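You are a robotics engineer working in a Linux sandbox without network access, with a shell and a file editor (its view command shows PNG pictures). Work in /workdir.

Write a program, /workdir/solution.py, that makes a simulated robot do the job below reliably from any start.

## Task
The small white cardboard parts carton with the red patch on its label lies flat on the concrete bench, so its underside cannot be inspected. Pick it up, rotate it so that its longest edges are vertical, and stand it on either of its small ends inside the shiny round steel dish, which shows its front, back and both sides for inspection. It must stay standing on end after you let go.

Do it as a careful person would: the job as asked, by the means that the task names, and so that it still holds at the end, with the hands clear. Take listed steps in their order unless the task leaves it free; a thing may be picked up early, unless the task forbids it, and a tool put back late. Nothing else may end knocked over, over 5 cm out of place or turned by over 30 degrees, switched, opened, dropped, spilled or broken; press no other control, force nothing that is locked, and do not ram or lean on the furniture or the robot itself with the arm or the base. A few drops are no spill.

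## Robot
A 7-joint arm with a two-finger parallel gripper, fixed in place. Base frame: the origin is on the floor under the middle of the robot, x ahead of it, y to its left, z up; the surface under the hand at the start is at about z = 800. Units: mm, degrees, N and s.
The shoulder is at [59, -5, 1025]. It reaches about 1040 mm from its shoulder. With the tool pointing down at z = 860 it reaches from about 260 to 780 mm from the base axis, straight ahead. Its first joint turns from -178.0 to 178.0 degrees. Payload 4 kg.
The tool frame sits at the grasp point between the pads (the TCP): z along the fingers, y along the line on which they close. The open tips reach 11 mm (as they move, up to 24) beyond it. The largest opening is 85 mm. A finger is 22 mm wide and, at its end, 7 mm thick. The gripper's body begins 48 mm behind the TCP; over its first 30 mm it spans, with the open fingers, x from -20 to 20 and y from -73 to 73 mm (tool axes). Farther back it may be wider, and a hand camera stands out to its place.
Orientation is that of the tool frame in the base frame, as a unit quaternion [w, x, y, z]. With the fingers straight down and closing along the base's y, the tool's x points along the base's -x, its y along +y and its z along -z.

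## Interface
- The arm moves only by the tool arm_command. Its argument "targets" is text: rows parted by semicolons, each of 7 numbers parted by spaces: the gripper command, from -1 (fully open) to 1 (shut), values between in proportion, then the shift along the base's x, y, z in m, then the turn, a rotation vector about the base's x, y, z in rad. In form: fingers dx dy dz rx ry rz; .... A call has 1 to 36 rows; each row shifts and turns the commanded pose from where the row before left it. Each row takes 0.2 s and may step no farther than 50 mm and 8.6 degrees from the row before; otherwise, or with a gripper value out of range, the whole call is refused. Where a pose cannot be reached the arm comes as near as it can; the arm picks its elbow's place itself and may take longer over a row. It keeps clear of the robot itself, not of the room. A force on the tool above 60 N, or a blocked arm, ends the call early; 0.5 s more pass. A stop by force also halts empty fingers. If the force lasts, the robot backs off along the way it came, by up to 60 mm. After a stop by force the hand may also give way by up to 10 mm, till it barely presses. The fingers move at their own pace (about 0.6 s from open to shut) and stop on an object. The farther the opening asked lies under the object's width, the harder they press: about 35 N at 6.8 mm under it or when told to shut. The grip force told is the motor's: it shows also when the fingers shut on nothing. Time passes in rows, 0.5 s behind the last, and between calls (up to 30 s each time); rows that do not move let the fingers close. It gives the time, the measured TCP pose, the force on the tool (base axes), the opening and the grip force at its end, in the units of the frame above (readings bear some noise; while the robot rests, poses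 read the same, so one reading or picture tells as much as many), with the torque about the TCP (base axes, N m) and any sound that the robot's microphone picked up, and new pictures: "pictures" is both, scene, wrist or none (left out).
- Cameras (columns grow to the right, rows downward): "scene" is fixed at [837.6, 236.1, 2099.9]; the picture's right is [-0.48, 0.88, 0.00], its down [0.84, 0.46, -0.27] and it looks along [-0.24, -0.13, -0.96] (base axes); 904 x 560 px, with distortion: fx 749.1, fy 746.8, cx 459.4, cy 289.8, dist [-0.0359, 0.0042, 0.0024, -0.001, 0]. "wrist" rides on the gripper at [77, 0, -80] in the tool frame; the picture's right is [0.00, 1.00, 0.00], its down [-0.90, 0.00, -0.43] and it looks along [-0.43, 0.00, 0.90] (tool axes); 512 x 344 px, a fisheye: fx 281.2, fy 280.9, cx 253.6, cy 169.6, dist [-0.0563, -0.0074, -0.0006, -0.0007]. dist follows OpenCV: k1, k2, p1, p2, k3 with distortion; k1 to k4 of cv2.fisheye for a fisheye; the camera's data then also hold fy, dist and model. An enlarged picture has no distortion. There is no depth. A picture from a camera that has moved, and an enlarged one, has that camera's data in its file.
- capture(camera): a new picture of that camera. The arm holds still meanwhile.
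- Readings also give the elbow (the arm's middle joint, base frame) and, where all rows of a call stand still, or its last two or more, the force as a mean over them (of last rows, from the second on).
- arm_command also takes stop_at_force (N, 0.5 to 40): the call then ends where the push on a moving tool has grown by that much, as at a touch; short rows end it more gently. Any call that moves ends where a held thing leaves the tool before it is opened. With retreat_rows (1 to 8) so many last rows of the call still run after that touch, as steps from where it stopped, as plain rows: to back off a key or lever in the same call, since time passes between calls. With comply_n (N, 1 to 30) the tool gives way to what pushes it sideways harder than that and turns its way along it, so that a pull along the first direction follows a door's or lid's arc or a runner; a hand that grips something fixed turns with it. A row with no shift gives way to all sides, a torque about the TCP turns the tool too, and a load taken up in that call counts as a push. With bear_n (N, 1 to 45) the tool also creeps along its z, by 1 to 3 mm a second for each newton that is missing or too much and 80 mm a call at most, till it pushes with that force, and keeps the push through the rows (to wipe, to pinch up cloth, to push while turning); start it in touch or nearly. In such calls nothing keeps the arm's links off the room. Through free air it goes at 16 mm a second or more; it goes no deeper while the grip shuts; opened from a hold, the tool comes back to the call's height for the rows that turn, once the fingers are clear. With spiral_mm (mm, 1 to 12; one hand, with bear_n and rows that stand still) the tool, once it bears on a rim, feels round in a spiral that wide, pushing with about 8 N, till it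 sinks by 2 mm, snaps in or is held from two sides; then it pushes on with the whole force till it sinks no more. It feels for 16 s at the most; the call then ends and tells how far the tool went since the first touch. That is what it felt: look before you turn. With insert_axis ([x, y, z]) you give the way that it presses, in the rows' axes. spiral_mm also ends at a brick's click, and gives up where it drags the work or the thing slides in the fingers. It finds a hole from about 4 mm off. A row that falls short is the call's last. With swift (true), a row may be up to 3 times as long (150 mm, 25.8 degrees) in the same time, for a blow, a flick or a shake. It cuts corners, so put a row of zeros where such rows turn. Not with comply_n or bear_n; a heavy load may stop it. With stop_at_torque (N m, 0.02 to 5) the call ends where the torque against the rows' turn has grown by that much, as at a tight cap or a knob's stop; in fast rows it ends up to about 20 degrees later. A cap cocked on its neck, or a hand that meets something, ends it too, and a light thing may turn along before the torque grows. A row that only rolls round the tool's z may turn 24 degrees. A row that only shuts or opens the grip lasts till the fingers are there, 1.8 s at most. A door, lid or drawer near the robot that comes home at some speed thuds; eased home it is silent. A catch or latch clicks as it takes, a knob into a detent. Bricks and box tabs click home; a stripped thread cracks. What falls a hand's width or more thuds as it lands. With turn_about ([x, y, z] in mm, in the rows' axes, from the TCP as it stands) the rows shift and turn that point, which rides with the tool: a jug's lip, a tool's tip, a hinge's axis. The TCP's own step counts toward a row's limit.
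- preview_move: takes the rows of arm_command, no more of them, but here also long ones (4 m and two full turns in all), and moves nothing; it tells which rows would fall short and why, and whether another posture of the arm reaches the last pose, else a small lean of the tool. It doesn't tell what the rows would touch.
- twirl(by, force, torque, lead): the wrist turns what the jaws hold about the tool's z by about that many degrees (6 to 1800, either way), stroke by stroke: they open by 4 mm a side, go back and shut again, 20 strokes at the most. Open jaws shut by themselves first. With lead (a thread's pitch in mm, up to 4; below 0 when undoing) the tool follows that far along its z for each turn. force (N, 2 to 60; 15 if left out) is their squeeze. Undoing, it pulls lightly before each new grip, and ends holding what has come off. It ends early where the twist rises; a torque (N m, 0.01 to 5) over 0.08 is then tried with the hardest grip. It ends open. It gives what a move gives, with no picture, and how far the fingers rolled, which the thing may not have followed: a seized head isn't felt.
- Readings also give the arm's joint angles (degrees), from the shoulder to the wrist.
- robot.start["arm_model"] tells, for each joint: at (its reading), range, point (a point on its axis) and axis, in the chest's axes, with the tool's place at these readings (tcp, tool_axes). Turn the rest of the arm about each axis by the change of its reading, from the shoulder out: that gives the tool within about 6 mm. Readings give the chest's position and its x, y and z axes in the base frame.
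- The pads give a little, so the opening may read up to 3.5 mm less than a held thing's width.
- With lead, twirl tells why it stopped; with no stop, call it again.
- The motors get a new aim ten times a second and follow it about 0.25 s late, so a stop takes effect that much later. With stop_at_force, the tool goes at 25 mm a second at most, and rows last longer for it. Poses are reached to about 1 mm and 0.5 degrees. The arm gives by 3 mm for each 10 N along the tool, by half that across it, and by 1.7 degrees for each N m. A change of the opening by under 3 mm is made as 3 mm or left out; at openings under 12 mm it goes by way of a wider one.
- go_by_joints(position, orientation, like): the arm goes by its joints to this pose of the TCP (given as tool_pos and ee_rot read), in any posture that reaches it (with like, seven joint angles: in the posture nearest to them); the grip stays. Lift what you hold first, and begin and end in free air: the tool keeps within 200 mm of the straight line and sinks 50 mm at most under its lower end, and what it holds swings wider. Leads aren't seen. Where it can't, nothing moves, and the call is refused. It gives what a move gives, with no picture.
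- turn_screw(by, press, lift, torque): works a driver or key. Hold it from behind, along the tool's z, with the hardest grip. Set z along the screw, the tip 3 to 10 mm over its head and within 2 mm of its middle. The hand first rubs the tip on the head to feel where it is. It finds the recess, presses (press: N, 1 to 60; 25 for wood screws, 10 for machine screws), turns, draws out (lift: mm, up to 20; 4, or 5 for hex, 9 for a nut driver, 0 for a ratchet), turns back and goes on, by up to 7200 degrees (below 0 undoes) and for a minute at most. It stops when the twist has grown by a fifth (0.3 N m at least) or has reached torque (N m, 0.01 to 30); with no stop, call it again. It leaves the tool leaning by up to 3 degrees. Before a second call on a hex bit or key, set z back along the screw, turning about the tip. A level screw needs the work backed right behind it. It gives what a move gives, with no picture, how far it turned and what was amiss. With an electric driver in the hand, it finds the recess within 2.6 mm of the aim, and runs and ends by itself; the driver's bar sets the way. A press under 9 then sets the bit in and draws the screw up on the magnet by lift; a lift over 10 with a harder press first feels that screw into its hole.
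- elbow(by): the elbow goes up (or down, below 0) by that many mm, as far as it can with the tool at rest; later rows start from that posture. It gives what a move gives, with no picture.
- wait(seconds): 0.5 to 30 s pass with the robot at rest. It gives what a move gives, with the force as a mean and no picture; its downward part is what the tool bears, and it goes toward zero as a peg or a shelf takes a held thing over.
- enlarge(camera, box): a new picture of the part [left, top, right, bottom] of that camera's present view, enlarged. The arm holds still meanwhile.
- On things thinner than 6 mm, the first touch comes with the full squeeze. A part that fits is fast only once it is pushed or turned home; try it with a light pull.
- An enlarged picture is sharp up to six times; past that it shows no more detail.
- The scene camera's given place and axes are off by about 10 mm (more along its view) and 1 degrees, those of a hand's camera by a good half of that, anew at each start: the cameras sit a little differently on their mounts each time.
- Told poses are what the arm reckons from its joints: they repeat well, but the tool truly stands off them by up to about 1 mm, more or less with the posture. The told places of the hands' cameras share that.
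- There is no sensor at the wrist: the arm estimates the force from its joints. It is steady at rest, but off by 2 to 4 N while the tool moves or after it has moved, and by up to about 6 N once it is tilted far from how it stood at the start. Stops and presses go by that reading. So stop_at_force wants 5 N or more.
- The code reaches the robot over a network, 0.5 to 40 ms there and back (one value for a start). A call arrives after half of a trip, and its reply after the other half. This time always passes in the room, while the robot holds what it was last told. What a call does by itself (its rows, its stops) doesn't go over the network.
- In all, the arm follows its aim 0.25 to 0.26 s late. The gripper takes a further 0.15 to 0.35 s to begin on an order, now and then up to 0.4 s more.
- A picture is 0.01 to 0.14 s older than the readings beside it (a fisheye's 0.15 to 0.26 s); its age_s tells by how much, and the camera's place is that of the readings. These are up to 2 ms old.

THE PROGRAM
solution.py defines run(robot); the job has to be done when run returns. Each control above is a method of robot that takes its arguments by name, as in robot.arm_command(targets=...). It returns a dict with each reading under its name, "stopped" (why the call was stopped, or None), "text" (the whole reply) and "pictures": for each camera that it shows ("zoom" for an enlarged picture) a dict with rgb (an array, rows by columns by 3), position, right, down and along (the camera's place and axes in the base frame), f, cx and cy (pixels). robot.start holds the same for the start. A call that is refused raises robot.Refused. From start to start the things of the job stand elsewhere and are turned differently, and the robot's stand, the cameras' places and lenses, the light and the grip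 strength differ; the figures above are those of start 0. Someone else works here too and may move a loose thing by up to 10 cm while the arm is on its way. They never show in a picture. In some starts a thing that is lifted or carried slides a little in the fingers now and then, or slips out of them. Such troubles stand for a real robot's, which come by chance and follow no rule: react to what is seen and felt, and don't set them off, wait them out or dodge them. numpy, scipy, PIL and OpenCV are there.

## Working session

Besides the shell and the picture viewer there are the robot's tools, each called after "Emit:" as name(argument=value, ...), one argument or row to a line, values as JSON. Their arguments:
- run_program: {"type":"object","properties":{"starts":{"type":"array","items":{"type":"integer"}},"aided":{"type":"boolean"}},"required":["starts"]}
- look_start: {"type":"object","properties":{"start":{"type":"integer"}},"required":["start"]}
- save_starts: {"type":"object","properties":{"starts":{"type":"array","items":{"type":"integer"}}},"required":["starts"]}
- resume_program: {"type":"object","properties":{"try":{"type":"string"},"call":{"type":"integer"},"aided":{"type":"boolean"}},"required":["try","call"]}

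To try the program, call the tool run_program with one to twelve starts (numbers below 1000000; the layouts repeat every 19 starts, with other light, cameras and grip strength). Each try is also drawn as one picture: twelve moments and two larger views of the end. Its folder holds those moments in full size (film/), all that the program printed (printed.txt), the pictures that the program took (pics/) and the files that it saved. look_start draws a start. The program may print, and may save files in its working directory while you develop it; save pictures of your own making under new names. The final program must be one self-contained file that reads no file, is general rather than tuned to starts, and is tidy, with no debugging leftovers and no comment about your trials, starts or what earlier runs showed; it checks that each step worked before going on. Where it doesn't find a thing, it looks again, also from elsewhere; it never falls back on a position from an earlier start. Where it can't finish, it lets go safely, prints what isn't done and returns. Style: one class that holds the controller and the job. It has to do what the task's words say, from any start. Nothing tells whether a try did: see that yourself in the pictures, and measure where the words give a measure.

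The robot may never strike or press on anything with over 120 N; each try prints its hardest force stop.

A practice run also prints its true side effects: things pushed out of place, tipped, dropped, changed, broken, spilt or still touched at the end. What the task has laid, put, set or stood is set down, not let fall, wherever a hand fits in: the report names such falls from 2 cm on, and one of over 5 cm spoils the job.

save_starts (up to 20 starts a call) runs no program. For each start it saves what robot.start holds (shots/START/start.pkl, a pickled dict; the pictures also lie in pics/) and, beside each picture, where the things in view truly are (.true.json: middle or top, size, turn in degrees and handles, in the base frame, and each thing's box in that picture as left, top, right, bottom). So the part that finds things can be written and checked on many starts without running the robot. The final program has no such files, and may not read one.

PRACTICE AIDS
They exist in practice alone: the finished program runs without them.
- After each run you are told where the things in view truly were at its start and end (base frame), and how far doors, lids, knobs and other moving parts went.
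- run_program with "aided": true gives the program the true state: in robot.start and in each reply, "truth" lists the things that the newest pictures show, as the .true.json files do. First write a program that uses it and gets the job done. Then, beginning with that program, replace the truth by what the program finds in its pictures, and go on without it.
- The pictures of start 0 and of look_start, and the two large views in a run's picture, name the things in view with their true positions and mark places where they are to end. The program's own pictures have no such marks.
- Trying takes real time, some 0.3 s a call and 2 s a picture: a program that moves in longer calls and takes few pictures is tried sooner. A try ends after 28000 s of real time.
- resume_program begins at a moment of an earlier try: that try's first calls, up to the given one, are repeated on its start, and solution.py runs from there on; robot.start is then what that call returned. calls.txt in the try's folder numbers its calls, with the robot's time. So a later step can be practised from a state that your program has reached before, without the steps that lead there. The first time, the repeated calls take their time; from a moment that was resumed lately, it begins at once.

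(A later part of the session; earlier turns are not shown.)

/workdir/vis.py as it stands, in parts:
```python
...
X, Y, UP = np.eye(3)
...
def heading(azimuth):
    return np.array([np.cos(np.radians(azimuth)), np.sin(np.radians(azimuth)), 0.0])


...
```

```bash
cd /workdir; cat data.py; echo ------; cat t1.py; echo ------; cat t2.py; echo -----; cat collect1.py; echo ----; cat mont.py; echo ----; cat show.py; nproc; free -g
```

```text
import pickle,glob,json,numpy as np,cv2
from vis import *
def pose(s):
    w,x,y,z=s['ee_rot'];return np.array(s['tool_pos']),Rotation.from_quat([x,y,z,w]).as_matrix()
def tr(s,name='carton'):
    c=[x for x in s['truth'] if name in x['name']];return c[0] if c else None
def logs(pat):
    for d in sorted(glob.glob(f'runs/{pat}/log.pkl')): yield d.split('/')[1],pickle.load(open(d,'rb'))
def draw(im,view,c,R,col=(0,255,0),k=1):
    for i,e in enumerate(EDGES):
        if i>=12 and R[:,2]@(view.position-c)<17: continue
        for q in project(view,e@R.T+c): cv2.circle(im,tuple(((q+.5)*k-.5).round().astype(int).tolist()),1,col if i<12 else (255,0,0),-1)
def wview(s,off=np.zeros(3),mask=True):
    p,R=pose(s);v=make_view(s['pictures']['wrist'],R@off)
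    if mask:
        for lo,hi in hand_boxes(s['opening'])[:9]: hide(v,((lo+hi)/2+SIGNS*(hi-lo)/2)@R.T+p)
    return v
------
from data import *
import vis,time
from mont import mont
out={};ims=[]
for name,L in logs('004*'):
    S=dict(L)
    if 'at' not in S: continue
    use=[S[k] for k in('hover','low','at')]
    if tr(S['hover'])['centre']!=tr(S['low'])['centre']: use=[S['hover'],S['at']]
    vs=[wview(s,mask=False) for s in use];base=[(v.position.copy(),v.axes.copy()) for v in vs]
    def score(T,blur):
        tot=0
        for s,v,(p0,A0) in zip(use,vs,base):
            p,R=pose(s);t=tr(s);c=np.array(t['centre'])+.5*UP;Rc=turn(UP*t['yaw'])
            Q=turn(T[:,3:]@R.T).transpose(0,2,1)
            cc=p0+np.einsum('nij,nj->ni',Q,c-p0-T[:,:3]@R.T)
            tot=tot+carton_score(v,cc,Q@Rc,blur)
        return tot/len(vs)-.002*np.sum(T[:,3:]**2,1)
    t0=time.time();b,q=climb(score,np.zeros(6),[5,5,5,.4,.4,.4],(8,4,2,1),crowd=400,rounds=7)
    print(name,b.round(2),round(q,2),round(time.time()-t0,1));out[name]=b
    s=S['at'];v=wview(s,b[:3]);p,R=pose(s);v.axes=v.axes@turn(R@b[3:]).T
    im=cv2.resize(s['pictures']['wrist']['rgb'][...,::-1],None,fx=1.5,fy=1.5);t=tr(s)
    draw(im,v,np.array(t['centre'])+.5*UP,turn(UP*t['yaw']),k=1.5)
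    for cnt in cv2.findContours(cv2.resize(v.clear,None,fx=1.5,fy=1.5).astype(np.uint8),cv2.RETR_LIST,cv2.CHAIN_APPROX_NONE)[0]: cv2.polylines(im,[cnt],True,(0,255,255))
    ims.append(im)
pickle.dump(out,open('calib.pkl','wb'));mont(ims[:4],'pics/m.png',2,768)
------
from data import *
from mont import mont
cal=pickle.load(open('calib.pkl','rb'))
def pad(a,h,tip,t,tl):
    E=[]
    for s in(1,-1):
        e=[((a,s*(h+t),tip),(a,s*(h+1),tip)),((a-2,s*h,tl),(-a+3,s*h,tl)),((-a,s*h,tl-4),(-a,s*h,tl-32)),((a,s*(h+t),tip-9),(a,s*(h+t),tip-1))]
        E+=[x if s>0 else x[::-1] for x in e]
    return segments(E)
V=[]
for name,L in logs('004*'):
    if name not in cal: continue
    b=cal[name]
    for k in('hover','at'):
        s=dict(L)[k];v=wview(s,b[:3],False);p,R=pose(s);v.axes=v.axes@turn(R@b[3:]).T;V.append((v,p,R,s))
def score(T,blur):
    E=np.array([pad(*t) for t in T]);tot=0
    for v,p,R,s in V:
        px,n,sp=trace(v,E@R.T+p);f=sample(view_slopes(v,blur),px)[...,:2]
        tot=tot+np.abs(np.sum(f*n,-1).mean(-1)).mean(-1)
    return tot/len(V)
b,q=climb(score,[11,42.6,11,7,11],[1,1,2,1,2],(4,2,1));print(b.round(2),q)
ims=[]
for v,p,R,s in V[::3][:8]:
    k=5;im=cv2.resize(s['pictures']['wrist']['rgb'][...,::-1],None,fx=k,fy=k,interpolation=cv2.INTER_CUBIC);im=(255*(im/255.)**.7).astype(np.uint8)
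    px,n,sp=trace(v,(pad(*b)@R.T+p)[None]);print(np.sum(sample(view_slopes(v,1),px)[...,:2]*n,-1).mean(-1).round(2))
    for q in px.reshape(-1,2): cv2.circle(im,tuple(((q+.5)*k-.5).round().astype(int).tolist()),2,(0,255,0),-1)
    ims.append(im[200*k:,330*k:440*k])
mont(ims,'pics/m.png',4,440)
# dish
D=[]
for name,L in logs('004*'):
    if name not in cal: continue
    b=cal[name]
    for k in('near','over'):
        if k not in dict(L): continue
        s=dict(L)[k];v=wview(s,b[:3],True);p,R=pose(s);v.axes=v.axes@turn(R@b[3:]).T
        c=np.array(tr(s)['centre']);A=R@turn(Y*-45)
        hide(v,c+(SIGNS*[50,30,17.5])@A.T)
        D.append((v,np.array(tr(s,'parts dish')['top'])))
ring=np.array([heading(a) for a in range(0,360,3)])
print('r ',*['%5.0f'%r for r in range(52,80)])
for z in (812,814,816,818,838,840,841,842,843,844):
    row=[]
    for r in range(52,80):
        tot=[]
        for v,d in D:
            px,n,_=trace(v,(d*[1,1,0]+r*ring+z*UP)[None]);g=sample(view_slopes(v,1),px)[...,:2];w=sample(v.clear,px)
            tot.append(np.sum(w*(2*np.sum(g*n,-1)**2-np.sum(g*g,-1)))/w.sum())
        row.append(np.mean(tot))
    print(z,*['%5.2f'%x for x in row])
-----
import numpy as np, pickle, json
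from scipy.spatial.transform import Rotation as Rot
class Arm:
    def __init__(s,start):
        m=start['arm_model']
        A=np.array(start['chest axes'],float).T; c=np.array(start['chest position'],float)
        s.q0=np.radians(m['at']); s.lim=np.radians(m['range'])
        s.pt=np.array(m['point'])@A.T+c; ax=np.array(m['axis'])@A.T; s.ax=ax/np.linalg.norm(ax,axis=1)[:,None]
        s.tcp=A@np.array(m['tcp'])+c; s.R=Rot.from_matrix(A@np.array(m['tool_axes']).T).as_matrix()
    def fk(s,q):
        R=np.eye(3);t=np.zeros(3);P=[];W=[]
        Rs=Rot.from_rotvec(s.ax*(q-s.q0)[:,None]).as_matrix()
        for i in range(7):
            P.append(R@s.pt[i]+t);W.append(R@s.ax[i])
            t=t+R@(s.pt[i]-Rs[i]@s.pt[i]);R=R@Rs[i]
        return R@s.tcp+t,R@s.R,np.array(P),np.array(W)
    def ik(s,p,R,q,it=80):
        q=q.copy()
        for _ in range(it):
            pp,RR,P,W=s.fk(q)
            e=np.r_[(p-pp)/300,Rot.from_matrix(R@RR.T).as_rotvec()]
            if np.linalg.norm(e)<1e-3: return q,True
            J=np.vstack([np.cross(W,pp-P).T/300,W.T])
            d=J.T@np.linalg.solve(J@J.T+1e-3*np.eye(6),e)
            d*=min(1,.3/abs(d).max())
            q=np.clip(q+d,s.lim[:,0],s.lim[:,1])
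        return q,False

Z=np.array([0,0,1.])
def quat(R):
    q=Rot.from_matrix(R).as_quat(); return [float(q[3]),*map(float,q[:3])]
def toolR(u,n,a):
    a=np.radians(a);z=np.cos(a)*u-np.sin(a)*n;x=np.sin(a)*u+np.cos(a)*n
    return np.c_[x,np.cross(z,x),z]
class J:
    def __init__(s,robot):
        s.r=robot;s.s=robot.start;s.arm=Arm(robot.start);s.g=-1
    def pose(s):
        w,x,y,z=s.s['ee_rot'];return np.array(s.s['tool_pos']),Rot.from_quat([x,y,z,w]).as_matrix()
    def log(s,t):
        print(t,{k:v for k,v in s.s.items() if k in('time_s','tool_pos','ee_rot','wrist_force','ft_torque','opening','grip_force','joint angles','stopped','elbow')})
    def move(s,p,R,step=40,**k):
        p0,R0=s.pose();d=p-p0;w=Rot.from_matrix(R@R0.T).as_rotvec()
        n=int(max(1,np.ceil(np.linalg.norm(d)/step),np.ceil(np.degrees(np.linalg.norm(w))/8)))
        row=' '.join('%.5f'%v for v in [s.g,*(d/n/1000),*(w/n)])
        s.s=s.r.arm_command(targets=';'.join([row]*n),**k);s.log('move')
        p1,R1=s.pose();print('  err',(p1-p).round(1),np.degrees(Rot.from_matrix(R1@R.T).magnitude()).round(2))
    def grip(s,g,**k):
        s.g=g;s.s=s.r.arm_command(targets=f'{g} 0 0 0 0 0 0',**k);s.log('grip')
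    def joints(s,p,R,seed):
        q,ok=s.arm.ik(p,R,seed);print('ik',ok,np.degrees(q).round())
        s.s=s.r.go_by_joints(position=[float(v) for v in p],orientation=quat(R),like=[float(v) for v in np.degrees(q)]);s.log('joints');print(s.s['text'])
def hand(az,el,roll):
    a=np.radians(az);u=np.array([np.cos(a),np.sin(a),0])
    return toolR(u,Z,el)@Rot.from_euler('z',roll,degrees=True).as_matrix()
def rows(g,poses):
    out=[]
    for (p0,R0),(p1,R1) in zip(poses,poses[1:]):
        d=p1-p0;w=Rot.from_matrix(R1@R0.T).as_rotvec()
        out.append(' '.join('%.5f'%v for v in [g,*(d/1000),*w]))
    return ';'.join(out)
def run(robot):
    j=J(robot);LOG=[]
    def snap(tag,which='both'):
        if which: j.s=robot.arm_command(targets=f'{j.g} 0 0 0 0 0 0',pictures=which)
        t={x['name']:x for x in j.s['truth']}
        LOG.append((tag,j.s));pickle.dump(LOG,open('log.pkl','wb'))
        c=t.get('white parts carton');p,R=j.pose()
        print('SNAP',tag,j.s['time_s'],j.s['opening'],j.s['grip_force'],c and (c['centre'],c['yaw'],c['tilt'],(R.T@(np.array(c['centre'])-p)).round(1)),t.get('parts dish',{}).get('top'))
        return t
    def carton(t):
        c=np.array(t['white parts carton']['centre']);yaw=t['white parts carton']['yaw']
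        u=np.array([np.cos(np.radians(yaw)),np.sin(np.radians(yaw)),0])
        if u@(c-[59,0,0])<0:u=-u
        return c,u,np.degrees(np.arctan2(u[1],u[0]))
    j.log=lambda t: j.s['stopped'] and print('STOP',t,j.s['stopped'])
    t=snap('start',None);c,u,az=carton(t);d=np.array(t['parts dish']['top'])
    R=hand(az,45,0);p=c-8*u+8*Z
    q,ok=j.arm.ik(p+160*Z-50*u,R,np.array([-np.arctan2(c[1],c[0]),.8,0,1.2,0,.3,0]))
    j.s=robot.go_by_joints(position=list(p+160*Z-50*u),orientation=quat(R),like=list(np.degrees(q)));print('like',np.degrees(q).round(),j.s['joint angles'])
    t=snap('hover');c,u,az=carton(t);R=hand(az,45,0);p=c-8*u+8*Z
    j.move(p+55*Z-15*u,R)
    t=snap('low','wrist');c,u,az=carton(t);R=hand(az,45,0);p=c-8*u+8*Z
    j.move(p+45*Z,R);j.move(p,R,stop_at_force=10)
    snap('at','wrist');print(j.s['joint angles'])
    j.grip(1);snap('gripped','wrist')
    j.move(p+100*Z,R);t=snap('lifted');d=np.array(t['parts dish']['top']) if 'parts dish' in t else d
    if j.s['opening']<30: return
    rad=np.degrees(np.arctan2(d[1],d[0]-59));p0,R0=j.pose();found=None
    for off in (35,-35,25,-25,45,-45,15,-15):
        for roll in (180,-180):
            a2=rad+off;f=np.array([np.cos(np.radians(a2)),np.sin(np.radians(a2)),0]);p2=d+58*Z-8*f
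            ph=p2+65*Z-35*f;N=28
            path=[(p0,R0)]+[(p0+(ph-p0)*k/N,hand(az+(a2-az)*k/N,45,roll*k/N)) for k in range(1,N+1)];R2=path[-1][1]
            r=robot.preview_move(targets=rows(1,path+[(p2+65*Z,R2),(p2-10*Z,R2),(p2-90*R2[:,2],R2)]))
            print('prev',off,roll,round(az-rad),r['text'][:200])
            if found is None and 'every row is in reach' in r['text']: found=path,p2,R2,f
    path,p2,R2,f=found
    j.s=robot.arm_command(targets=rows(1,path[:15]));j.log('carry1');snap('mid')
    if j.s['opening']<30: return
    j.s=robot.arm_command(targets=rows(1,path[14:]));j.log('carry2');t=snap('near');print(j.s['joint angles'],j.pose()[0]-path[-1][0])
    if j.s['opening']<30: return
    d=np.array(t['parts dish']['top']);p2=d+58*Z-8*f
    j.move(p2+50*Z,R2);snap('over')
    j.move(p2+15*Z,R2);snap('in','wrist')
    j.move(p2-25*Z,R2,stop_at_force=6);snap('down','wrist');print(j.s['joint angles'],j.s['wrist_force'])
    j.grip(-1);snap('open','wrist')
    p3,R3=j.pose()
    j.move(p3-90*R3[:,2],R3);snap('end')
----
import sys,cv2,numpy as np,glob
def mont(files,out,cols=3,w=512):
    ims=[]
    for f in files:
        im=cv2.imread(f) if isinstance(f,str) else f
        im=cv2.resize(im,(w,int(w*im.shape[0]/im.shape[1])),interpolation=cv2.INTER_AREA if w<im.shape[1] else cv2.INTER_CUBIC)
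        if isinstance(f,str): cv2.putText(im,f.replace('runs/','').replace('pics/',''),(4,14),0,.45,(0,255,255),1)
        ims.append(im)
    h=max(i.shape[0] for i in ims)
    ims=[np.pad(i,((0,h-i.shape[0]),(0,0),(0,0))) for i in ims]
    while len(ims)%cols: ims.append(np.zeros_like(ims[0]))
    cv2.imwrite(out,np.vstack([np.hstack(ims[i:i+cols]) for i in range(0,len(ims),cols)]))
if __name__=='__main__':
    mont(sys.argv[4:],sys.argv[1],int(sys.argv[2]),int(sys.argv[3]))
----
import pickle,sys,glob,cv2
from mont import mont
tags=sys.argv[1].split(',');cam=sys.argv[2];ims=[]
for d in sys.argv[5:]:
    try: L=pickle.load(open(d+'/log.pkl','rb'))
    except Exception: continue
    for t,s in L:
        if t in tags and cam in s['pictures']:
            im=s['pictures'][cam]['rgb'][...,::-1].copy();cv2.putText(im,d[-8:]+' '+t,(4,16),0,.6,(0,255,255),2);ims.append(im)
mont(ims,'pics/m.png',int(sys.argv[3]),int(sys.argv[4]))
2
               total        used        free      shared  buff/cache   available
Mem:               3           0           3           0           0           3
Swap:              0           0           0
```

```bash
cd /workdir; python show.py start,park scene 2 800 runs/005_start26 runs/005_start33; cp pics/m.png pics/m1.png; python show.py hover,low,at,near,over,end wrist 3 512 runs/004_start3 runs/004_start5; cat shots/0/*/*.true.json 2>/dev/null | head -c 1500; ls shots/0 shots/0/*
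```

```text
{"time_s": 0.0, "things": [{"name": "white parts carton", "centre": [751.0, 336.0, 817.0], "size": [100.0, 60.0, 35.0], "yaw": 81.0, "tilt": 0, "foot_top_z": [800.0, 835.0], "box": [494, 455, 565, 523]}, {"name": "parts dish", "top": [601.0, -84.0, 814.0], "size": [94.0, 94.0], "yaw": 51.0}, {"name": "steel parts dish", "centre": [601.0, -84.0, 821.0], "size": [150.0, 146.0, 42.0], "yaw": 51.0, "tilt": 0, "foot_top_z": [800.0, 842.0], "box": [313, 254, 399, 336]}]}{"time_s": 0.0, "things": [{"name": "white parts carton", "centre": [751.0, 336.0, 817.0], "size": [100.0, 60.0, 35.0], "yaw": 81.0, "tilt": 0, "foot_top_z": [800.0, 835.0], "box": [459, 232, 498, 273]}, {"name": "parts dish", "top": [601.0, -84.0, 814.0], "size": [94.0, 94.0], "yaw": 51.0}, {"name": "steel parts dish", "centre": [601.0, -84.0, 821.0], "size": [150.0, 146.0, 42.0], "yaw": 51.0, "tilt": 0, "foot_top_z": [800.0, 842.0], "box": [313, 181, 403, 263]}]}shots/0/start.pkl

shots/0:
pics
start.pkl

shots/0/pics:
000_scene.json
000_scene.png
000_scene.true.json
000_wrist.json
000_wrist.png
000_wrist.true.json
```

View /workdir/pics/m1.png

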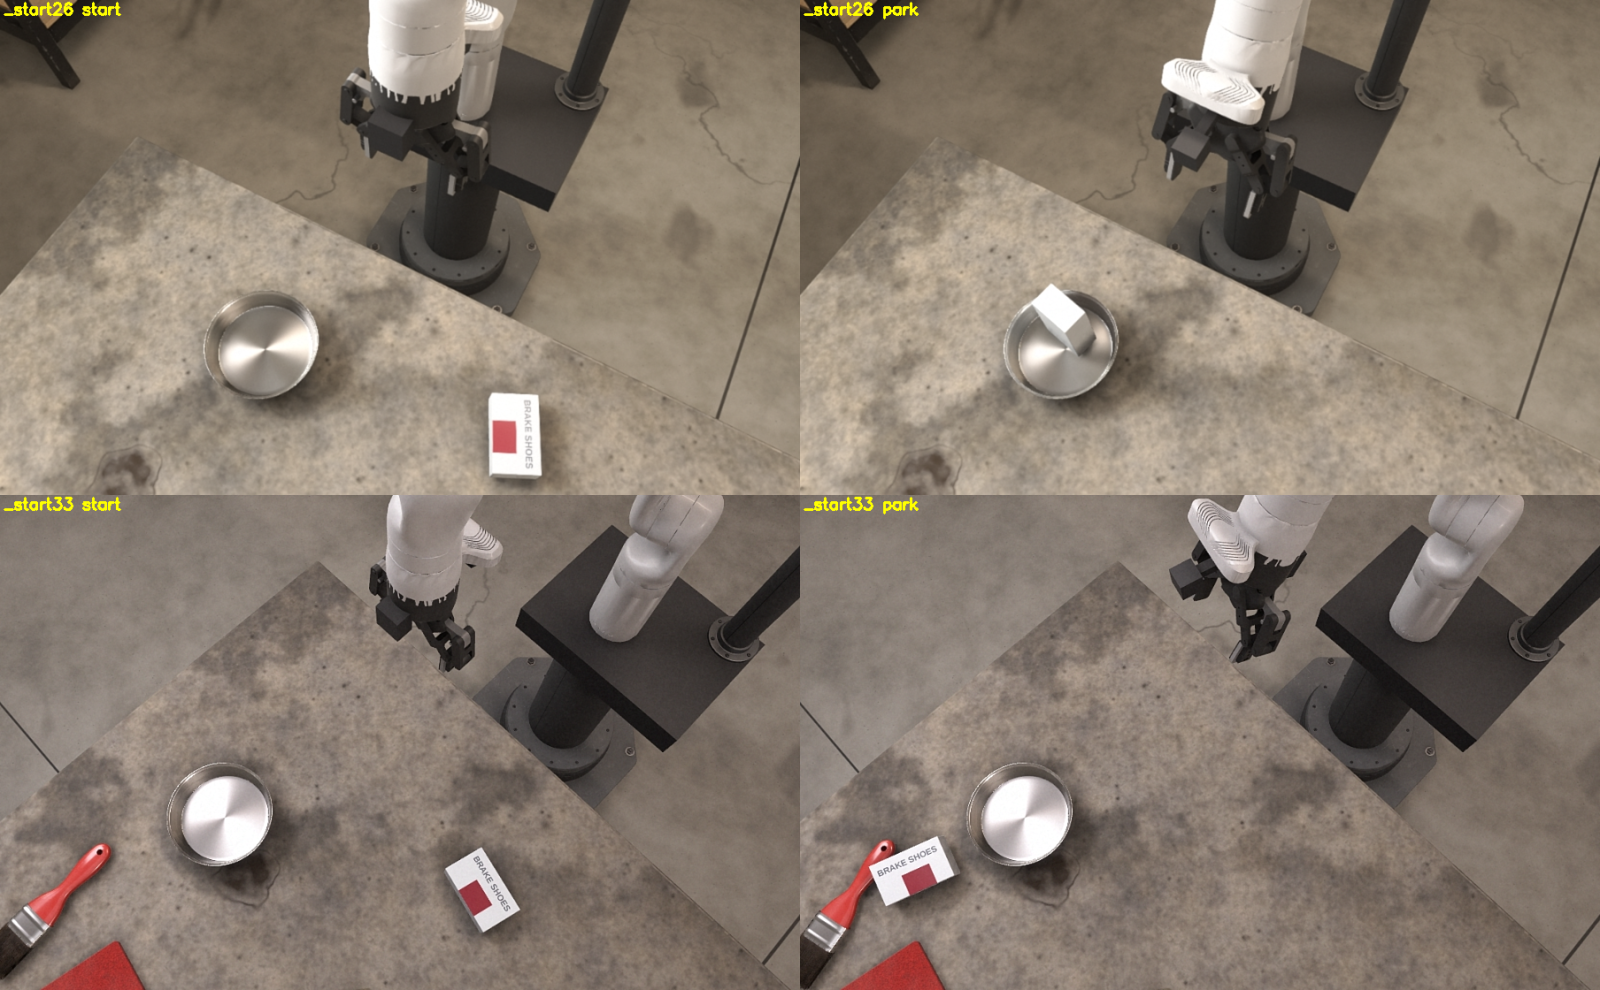

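View /workdir/pics/m.png

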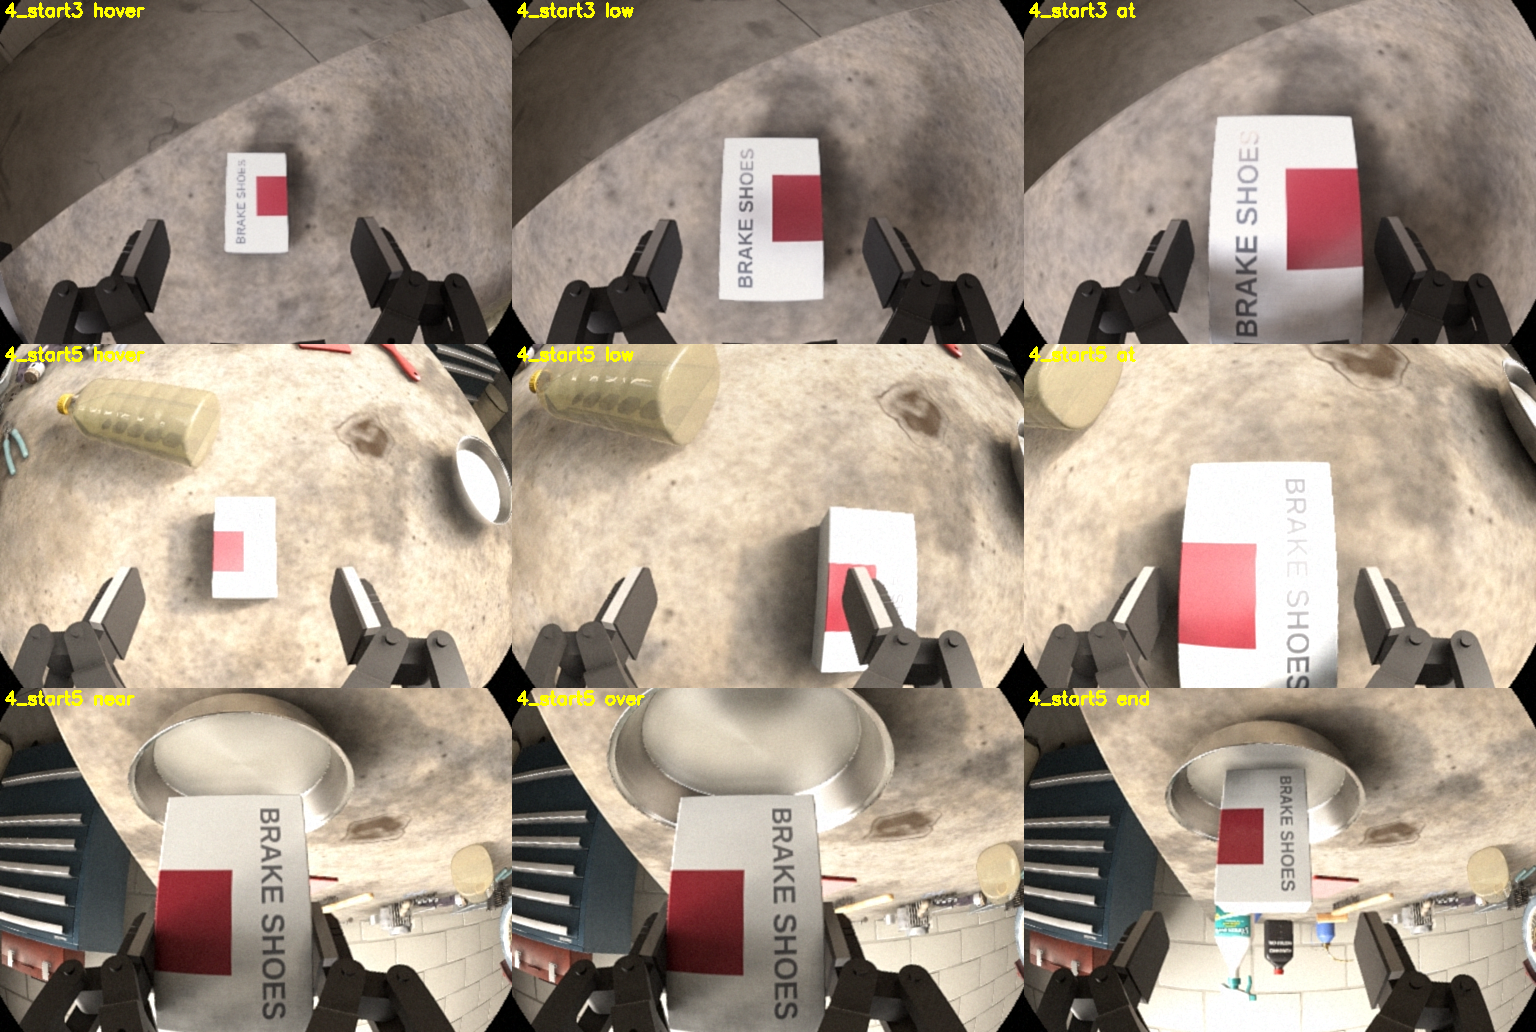

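Emit:
save_starts(
  starts=[100,101,102,103,104,105,106,107,108,109,110,111,112,113,114,115,116,117,118,119],
)

```text
shots/100: start.pkl, pics/000_scene.true.json, pics/000_wrist.true.json
shots/101: start.pkl, pics/000_scene.true.json, pics/000_wrist.true.json
shots/102: start.pkl, pics/000_scene.true.json, pics/000_wrist.true.json
shots/103: start.pkl, pics/000_scene.true.json, pics/000_wrist.true.json
shots/104: start.pkl, pics/000_scene.true.json, pics/000_wrist.true.json
shots/105: start.pkl, pics/000_scene.true.json, pics/000_wrist.true.json
shots/106: start.pkl, pics/000_scene.true.json, pics/000_wrist.true.json
shots/107: start.pkl, pics/000_scene.true.json, pics/000_wrist.true.json
shots/108: start.pkl, pics/000_scene.true.json, pics/000_wrist.true.json
shots/109: start.pkl, pics/000_scene.true.json, pics/000_wrist.true.json
shots/110: start.pkl, pics/000_scene.true.json, pics/000_wrist.true.json
shots/111: start.pkl, pics/000_scene.true.json, pics/000_wrist.true.json
shots/112: start.pkl, pics/000_scene.true.json, pics/000_wrist.true.json
shots/113: start.pkl, pics/000_scene.true.json, pics/000_wrist.true.json
shots/114: start.pkl, pics/000_scene.true.json, pics/000_wrist.true.json
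shots/115: start.pkl, pics/000_scene.true.json, pics/000_wrist.true.json
shots/116: start.pkl, pics/000_scene.true.json, pics/000_wrist.true.json
shots/117: start.pkl, pics/000_scene.true.json, pics/000_wrist.true.json
shots/118: start.pkl, pics/000_scene.true.json, pics/000_wrist.true.json
shots/119: start.pkl, pics/000_scene.true.json, pics/000_wrist.true.json
```

Emit:
save_starts(
  starts=[120,121,122,123,124,125,126,127,128,129,130,131,132,133,134,135,136,137,138,139],
)

```text
shots/120: start.pkl, pics/000_scene.true.json, pics/000_wrist.true.json
shots/121: start.pkl, pics/000_scene.true.json, pics/000_wrist.true.json
shots/122: start.pkl, pics/000_scene.true.json, pics/000_wrist.true.json
shots/123: start.pkl, pics/000_scene.true.json, pics/000_wrist.true.json
shots/124: start.pkl, pics/000_scene.true.json, pics/000_wrist.true.json
shots/125: start.pkl, pics/000_scene.true.json, pics/000_wrist.true.json
shots/126: start.pkl, pics/000_scene.true.json, pics/000_wrist.true.json
shots/127: start.pkl, pics/000_scene.true.json, pics/000_wrist.true.json
shots/128: start.pkl, pics/000_scene.true.json, pics/000_wrist.true.json
shots/129: start.pkl, pics/000_scene.true.json, pics/000_wrist.true.json
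shots/130: start.pkl, pics/000_scene.true.json, pics/000_wrist.true.json
shots/131: start.pkl, pics/000_scene.true.json, pics/000_wrist.true.json
shots/132: start.pkl, pics/000_scene.true.json, pics/000_wrist.true.json
shots/133: start.pkl, pics/000_scene.true.json, pics/000_wrist.true.json
shots/134: start.pkl, pics/000_scene.true.json, pics/000_wrist.true.json
shots/135: start.pkl, pics/000_scene.true.json, pics/000_wrist.true.json
shots/136: start.pkl, pics/000_scene.true.json, pics/000_wrist.true.json
shots/137: start.pkl, pics/000_scene.true.json, pics/000_wrist.true.json
shots/138: start.pkl, pics/000_scene.true.json, pics/000_wrist.true.json
shots/139: start.pkl, pics/000_scene.true.json, pics/000_wrist.true.json
```

```bash
cd /workdir; cat > t3.py <<'E'
from data import *
rng=np.random.default_rng(0)
def best(c,yaw,sk,sh):
    b=1e9
    for a in (yaw,yaw+180):
        for s in np.linspace(-sk,sk,5):
            for el in (38,45,55,70,85):
                z=heading(a+s)*np.cos(np.radians(el))-UP*np.sin(np.radians(el))
                b=min(b,np.linalg.norm(c-321*z-sh))
    return b
for i in sorted(int(d.split('/')[1]) for d in glob.glob('shots/*'))[:40]:
    s=pickle.load(open(f'shots/{i}/start.pkl','rb'));T=json.load(open(f'shots/{i}/pics/000_scene.true.json'))['things']
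    W=json.load(open(f'shots/{i}/pics/000_wrist.true.json'))['things']
    c=[t for t in T if 'carton' in t['name']][0];d=[t for t in T if t['name']=='parts dish'][0]
    m=s['arm_model'];sh=np.array(s['chest position'])+np.array(m['point'][1])@np.array(s['chest axes'])
    cc=np.array(c['centre']);mv=[cc+heading(rng.uniform(0,360))*rng.uniform(50,100) for _ in range(100)]
    rel=(c['yaw']-np.degrees(np.arctan2(cc[1],cc[0]-59))+90)%180-90
    print(i,i%19,c['centre'][:2],'rel',round(rel),d['top'][:2],'gap',round(np.linalg.norm(cc-d['top'])),'sh',sh.round(),'reach',round(best(cc,c['yaw'],0,sh)),round(best(cc,c['yaw'],20,sh)),'P(out)',np.mean([best(x,c['yaw'],20,sh)>722 for x in mv]),s['tool_pos'],[t['name'][:7] for t in W if t['name']!='parts dish'])
print(m)
E
python t3.py
```

```text
0 0 [751.0, 336.0] rel 55 [601.0, -84.0] gap 446 sh [  59.   -5. 1025.] reach 659 582 P(out) 0.0 [415.9, -249.6, 1092.6] ['white p', 'steel p']
1 1 [670.0, 196.0] rel -17 [740.0, -39.0] gap 245 sh [  65.    2. 1025.] reach 400 383 P(out) 0.0 [376.6, -4.3, 1127.2] ['white p']
2 2 [688.0, 74.0] rel 52 [702.0, -127.0] gap 202 sh [  61.   -5. 1025.] reach 515 438 P(out) 0.0 [456.7, -48.9, 1120.7] ['white p', 'steel p']
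3 3 [660.0, 2.0] rel 58 [548.0, -335.0] gap 355 sh [  62.   -5. 1025.] reach 508 426 P(out) 0.0 [398.7, 228.3, 1125.4] ['white p']
4 4 [759.0, 219.0] rel 43 [893.0, -50.0] gap 301 sh [  60.   -5. 1025.] reach 573 509 P(out) 0.0 [447.2, -104.9, 1128.6] ['white p']
5 5 [680.0, 48.0] rel -15 [695.0, -325.0] gap 373 sh [  56.   -4. 1025.] reach 389 374 P(out) 0.0 [430.7, 23.7, 1130.5] ['white p']
6 6 [545.0, 170.0] rel -61 [702.0, -170.0] gap 375 sh [  60.   -5. 1025.] reach 455 368 P(out) 0.0 [407.8, -167.9, 1105.2] ['white p', 'steel p']
7 7 [573.0, 312.0] rel -5 [626.0, -32.0] gap 348 sh [  60.   -5. 1025.] reach 353 352 P(out) 0.0 [512.4, -179.1, 1037.5] ['white p', 'steel p']
8 8 [689.0, 80.0] rel -3 [748.0, -262.0] gap 347 sh [  59.   -5. 1025.] reach 384 384 P(out) 0.0 [420.4, -185.6, 1133.5] ['white p']
9 9 [660.0, 13.0] rel -40 [641.0, -272.0] gap 286 sh [  57.   -5. 1025.] reach 443 377 P(out) 0.0 [447.3, 105.8, 1094.1] ['white p']
10 10 [662.0, 51.0] rel -34 [662.0, -313.0] gap 364 sh [  55.   -3. 1025.] reach 424 369 P(out) 0.0 [266.2, -351.9, 1030.2] ['white p']
11 11 [648.0, 232.0] rel 73 [585.0, -136.0] gap 373 sh [  61.   -5. 1025.] reach 604 518 P(out) 0.0 [452.4, -79.5, 1061.8] ['white p', 'steel p']
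12 12 [724.0, 136.0] rel -69 [819.0, -65.0] gap 222 sh [  60.   -5. 1025.] reach 634 548 P(out) 0.0 [441.8, -212.5, 1095.4] ['white p']
13 13 [791.0, 327.0] rel -63 [704.0, -276.0] gap 609 sh [  60.   -5. 1025.] reach 726 644 P(out) 0.07 [416.8, 194.3, 1061.7] ['white p']
14 14 [580.0, 154.0] rel 59 [768.0, -181.0] gap 384 sh [  57.   -4. 1025.] reach 466 382 P(out) 0.0 [429.2, 93.6, 1087.0] ['white p']
15 15 [461.0, 218.0] rel 27 [754.0, -233.0] gap 538 sh [  58.   -5. 1025.] reach 259 211 P(out) 0.0 [367.1, -276.2, 1134.6] ['white p']
16 16 [504.0, 266.0] rel -48 [694.0, 73.0] gap 271 sh [  59.   -5. 1025.] reach 401 322 P(out) 0.0 [368.9, -201.3, 1135.3] ['white p']
17 17 [665.0, 100.0] rel 35 [677.0, -68.0] gap 168 sh [  61.   -5. 1025.] reach 428 373 P(out) 0.0 [535.9, -90.0, 1034.3] ['white p', 'steel p']
18 18 [623.0, 139.0] rel -66 [859.0, -33.0] gap 292 sh [  62.   -5. 1025.] reach 531 445 P(out) 0.0 [477.9, 258.2, 1081.1] ['white p']
100 5 [680.0, 48.0] rel -15 [695.0, -325.0] gap 373 sh [  61.   -5. 1025.] reach 385 370 P(out) 0.0 [465.1, -126.6, 1094.1] ['white p', 'steel p']
101 6 [545.0, 170.0] rel -61 [702.0, -170.0] gap 375 sh [  57.   -4. 1025.] reach 456 370 P(out) 0.0 [455.7, 59.8, 1093.6] ['white p', 'steel p']
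102 7 [573.0, 312.0] rel -5 [626.0, -32.0] gap 348 sh [  65.   -3. 1025.] reach 348 346 P(out) 0.0 [287.9, 384.8, 1035.5] ['white p']
103 8 [689.0, 80.0] rel -3 [748.0, -262.0] gap 347 sh [  59.   -5. 1025.] reach 384 384 P(out) 0.0 [499.2, -215.5, 1028.6] ['white p', 'steel p']
104 9 [660.0, 13.0] rel -40 [641.0, -272.0] gap 286 sh [  61.   -5. 1025.] reach 440 374 P(out) 0.0 [473.8, 201.1, 1126.8] ['white p']
105 10 [662.0, 51.0] rel -34 [662.0, -313.0] gap 364 sh [  57.   -5. 1025.] reach 423 368 P(out) 0.0 [475.2, 84.6, 1050.0] ['white p']
106 11 [648.0, 232.0] rel 73 [585.0, -136.0] gap 373 sh [  62.   -5. 1025.] reach 602 516 P(out) 0.0 [368.3, 249.0, 1071.7] ['white p']
107 12 [724.0, 136.0] rel -69 [819.0, -65.0] gap 222 sh [  64.   -4. 1025.] reach 630 544 P(out) 0.0 [365.2, 306.8, 1073.2] ['white p']
108 13 [791.0, 327.0] rel -63 [704.0, -276.0] gap 609 sh [  59.   -5. 1025.] reach 727 644 P(out) 0.12 [410.0, -208.0, 1106.4] ['white p', 'steel p']
109 14 [580.0, 154.0] rel 59 [768.0, -181.0] gap 384 sh [  58.   -5. 1025.] reach 464 380 P(out) 0.0 [477.4, -259.6, 1084.1] ['white p', 'steel p']
110 15 [461.0, 218.0] rel 27 [754.0, -233.0] gap 538 sh [  58.   -5. 1025.] reach 259 211 P(out) 0.0 [456.7, -294.3, 1043.8] ['white p', 'steel p']
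111 16 [504.0, 266.0] rel -48 [694.0, 73.0] gap 271 sh [  65.   -2. 1025.] reach 395 316 P(out) 0.0 [185.8, 326.8, 1130.7] ['white p']
112 17 [665.0, 100.0] rel 35 [677.0, -68.0] gap 168 sh [  57.   -5. 1025.] reach 432 377 P(out) 0.0 [452.1, 79.7, 1078.3] ['white p', 'steel p']
113 18 [623.0, 139.0] rel -66 [859.0, -33.0] gap 292 sh [  59.   -5. 1025.] reach 533 447 P(out) 0.0 [437.8, 185.9, 1042.4] ['white p']
114 0 [751.0, 336.0] rel 55 [601.0, -84.0] gap 446 sh [  60.   -6. 1025.] reach 658 581 P(out) 0.0 [443.7, -120.0, 1120.0] ['white p', 'steel p']
115 1 [670.0, 196.0] rel -17 [740.0, -39.0] gap 245 sh [  61.   -5. 1025.] reach 407 389 P(out) 0.0 [457.4, -48.8, 1126.4] ['white p', 'steel p']
116 2 [688.0, 74.0] rel 52 [702.0, -127.0] gap 202 sh [  60.   -5. 1025.] reach 516 438 P(out) 0.0 [429.0, -165.4, 1080.2] ['white p', 'steel p']
117 3 [660.0, 2.0] rel 57 [548.0, -335.0] gap 355 sh [  60.   -5. 1025.] reach 506 424 P(out) 0.0 [439.9, -160.1, 1084.5] ['white p', 'steel p']
118 4 [759.0, 219.0] rel 43 [893.0, -50.0] gap 301 sh [  61.   -5. 1025.] reach 571 508 P(out) 0.0 [513.5, -64.6, 1052.0] ['white p', 'steel p']
119 5 [680.0, 48.0] rel -15 [695.0, -325.0] gap 373 sh [  57.   -4. 1025.] reach 388 373 P(out) 0.0 [311.0, -325.1, 1122.7] ['white p']
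120 6 [545.0, 170.0] rel -61 [702.0, -170.0] gap 375 sh [  60.   -5. 1025.] reach 455 369 P(out) 0.0 [420.0, -186.3, 1094.5] ['white p', 'steel p']
{'at': [-0.04, 13.8, 36.37, 83.9, -8.22, 85.01, -143.62], 'range': [[-175.0, 175.0], [-126.0, 126.0], [-175.0, 175.0], [2.0, 145.0], [-175.0, 175.0], [-117.0, 117.0], [-175.0, 175.0]], 'point': [[60.0, 0.0, -128.4], [60.0, -5.4, 0.0], [110.2, -11.8, 204.3], [164.0, -6.7, 407.7], [335.0, -124.6, 388.5], [420.1, -187.0, 379.2], [420.2, -186.6, 211.8]], 'axis': [[0.0, 0.0, 1.0], [0.0008, 1.0, 0.0], [-0.2385, 0.0002, -0.9711], [0.5765, 0.8048, -0.1414], [-0.8025, 0.5902, 0.0878], [0.5926, 0.8055, 0.0011], [0.0, -0.0013, 1.0]], 'slides': [False, False, False, False, False, False, False], 'tcp': [420.2, -186.4, 69.7], 'tool_axes': [[-1.0, -0.0007, 0.0], [-0.0007, 1.0, 0.0013], [0.0, 0.0013, -1.0]]}
```

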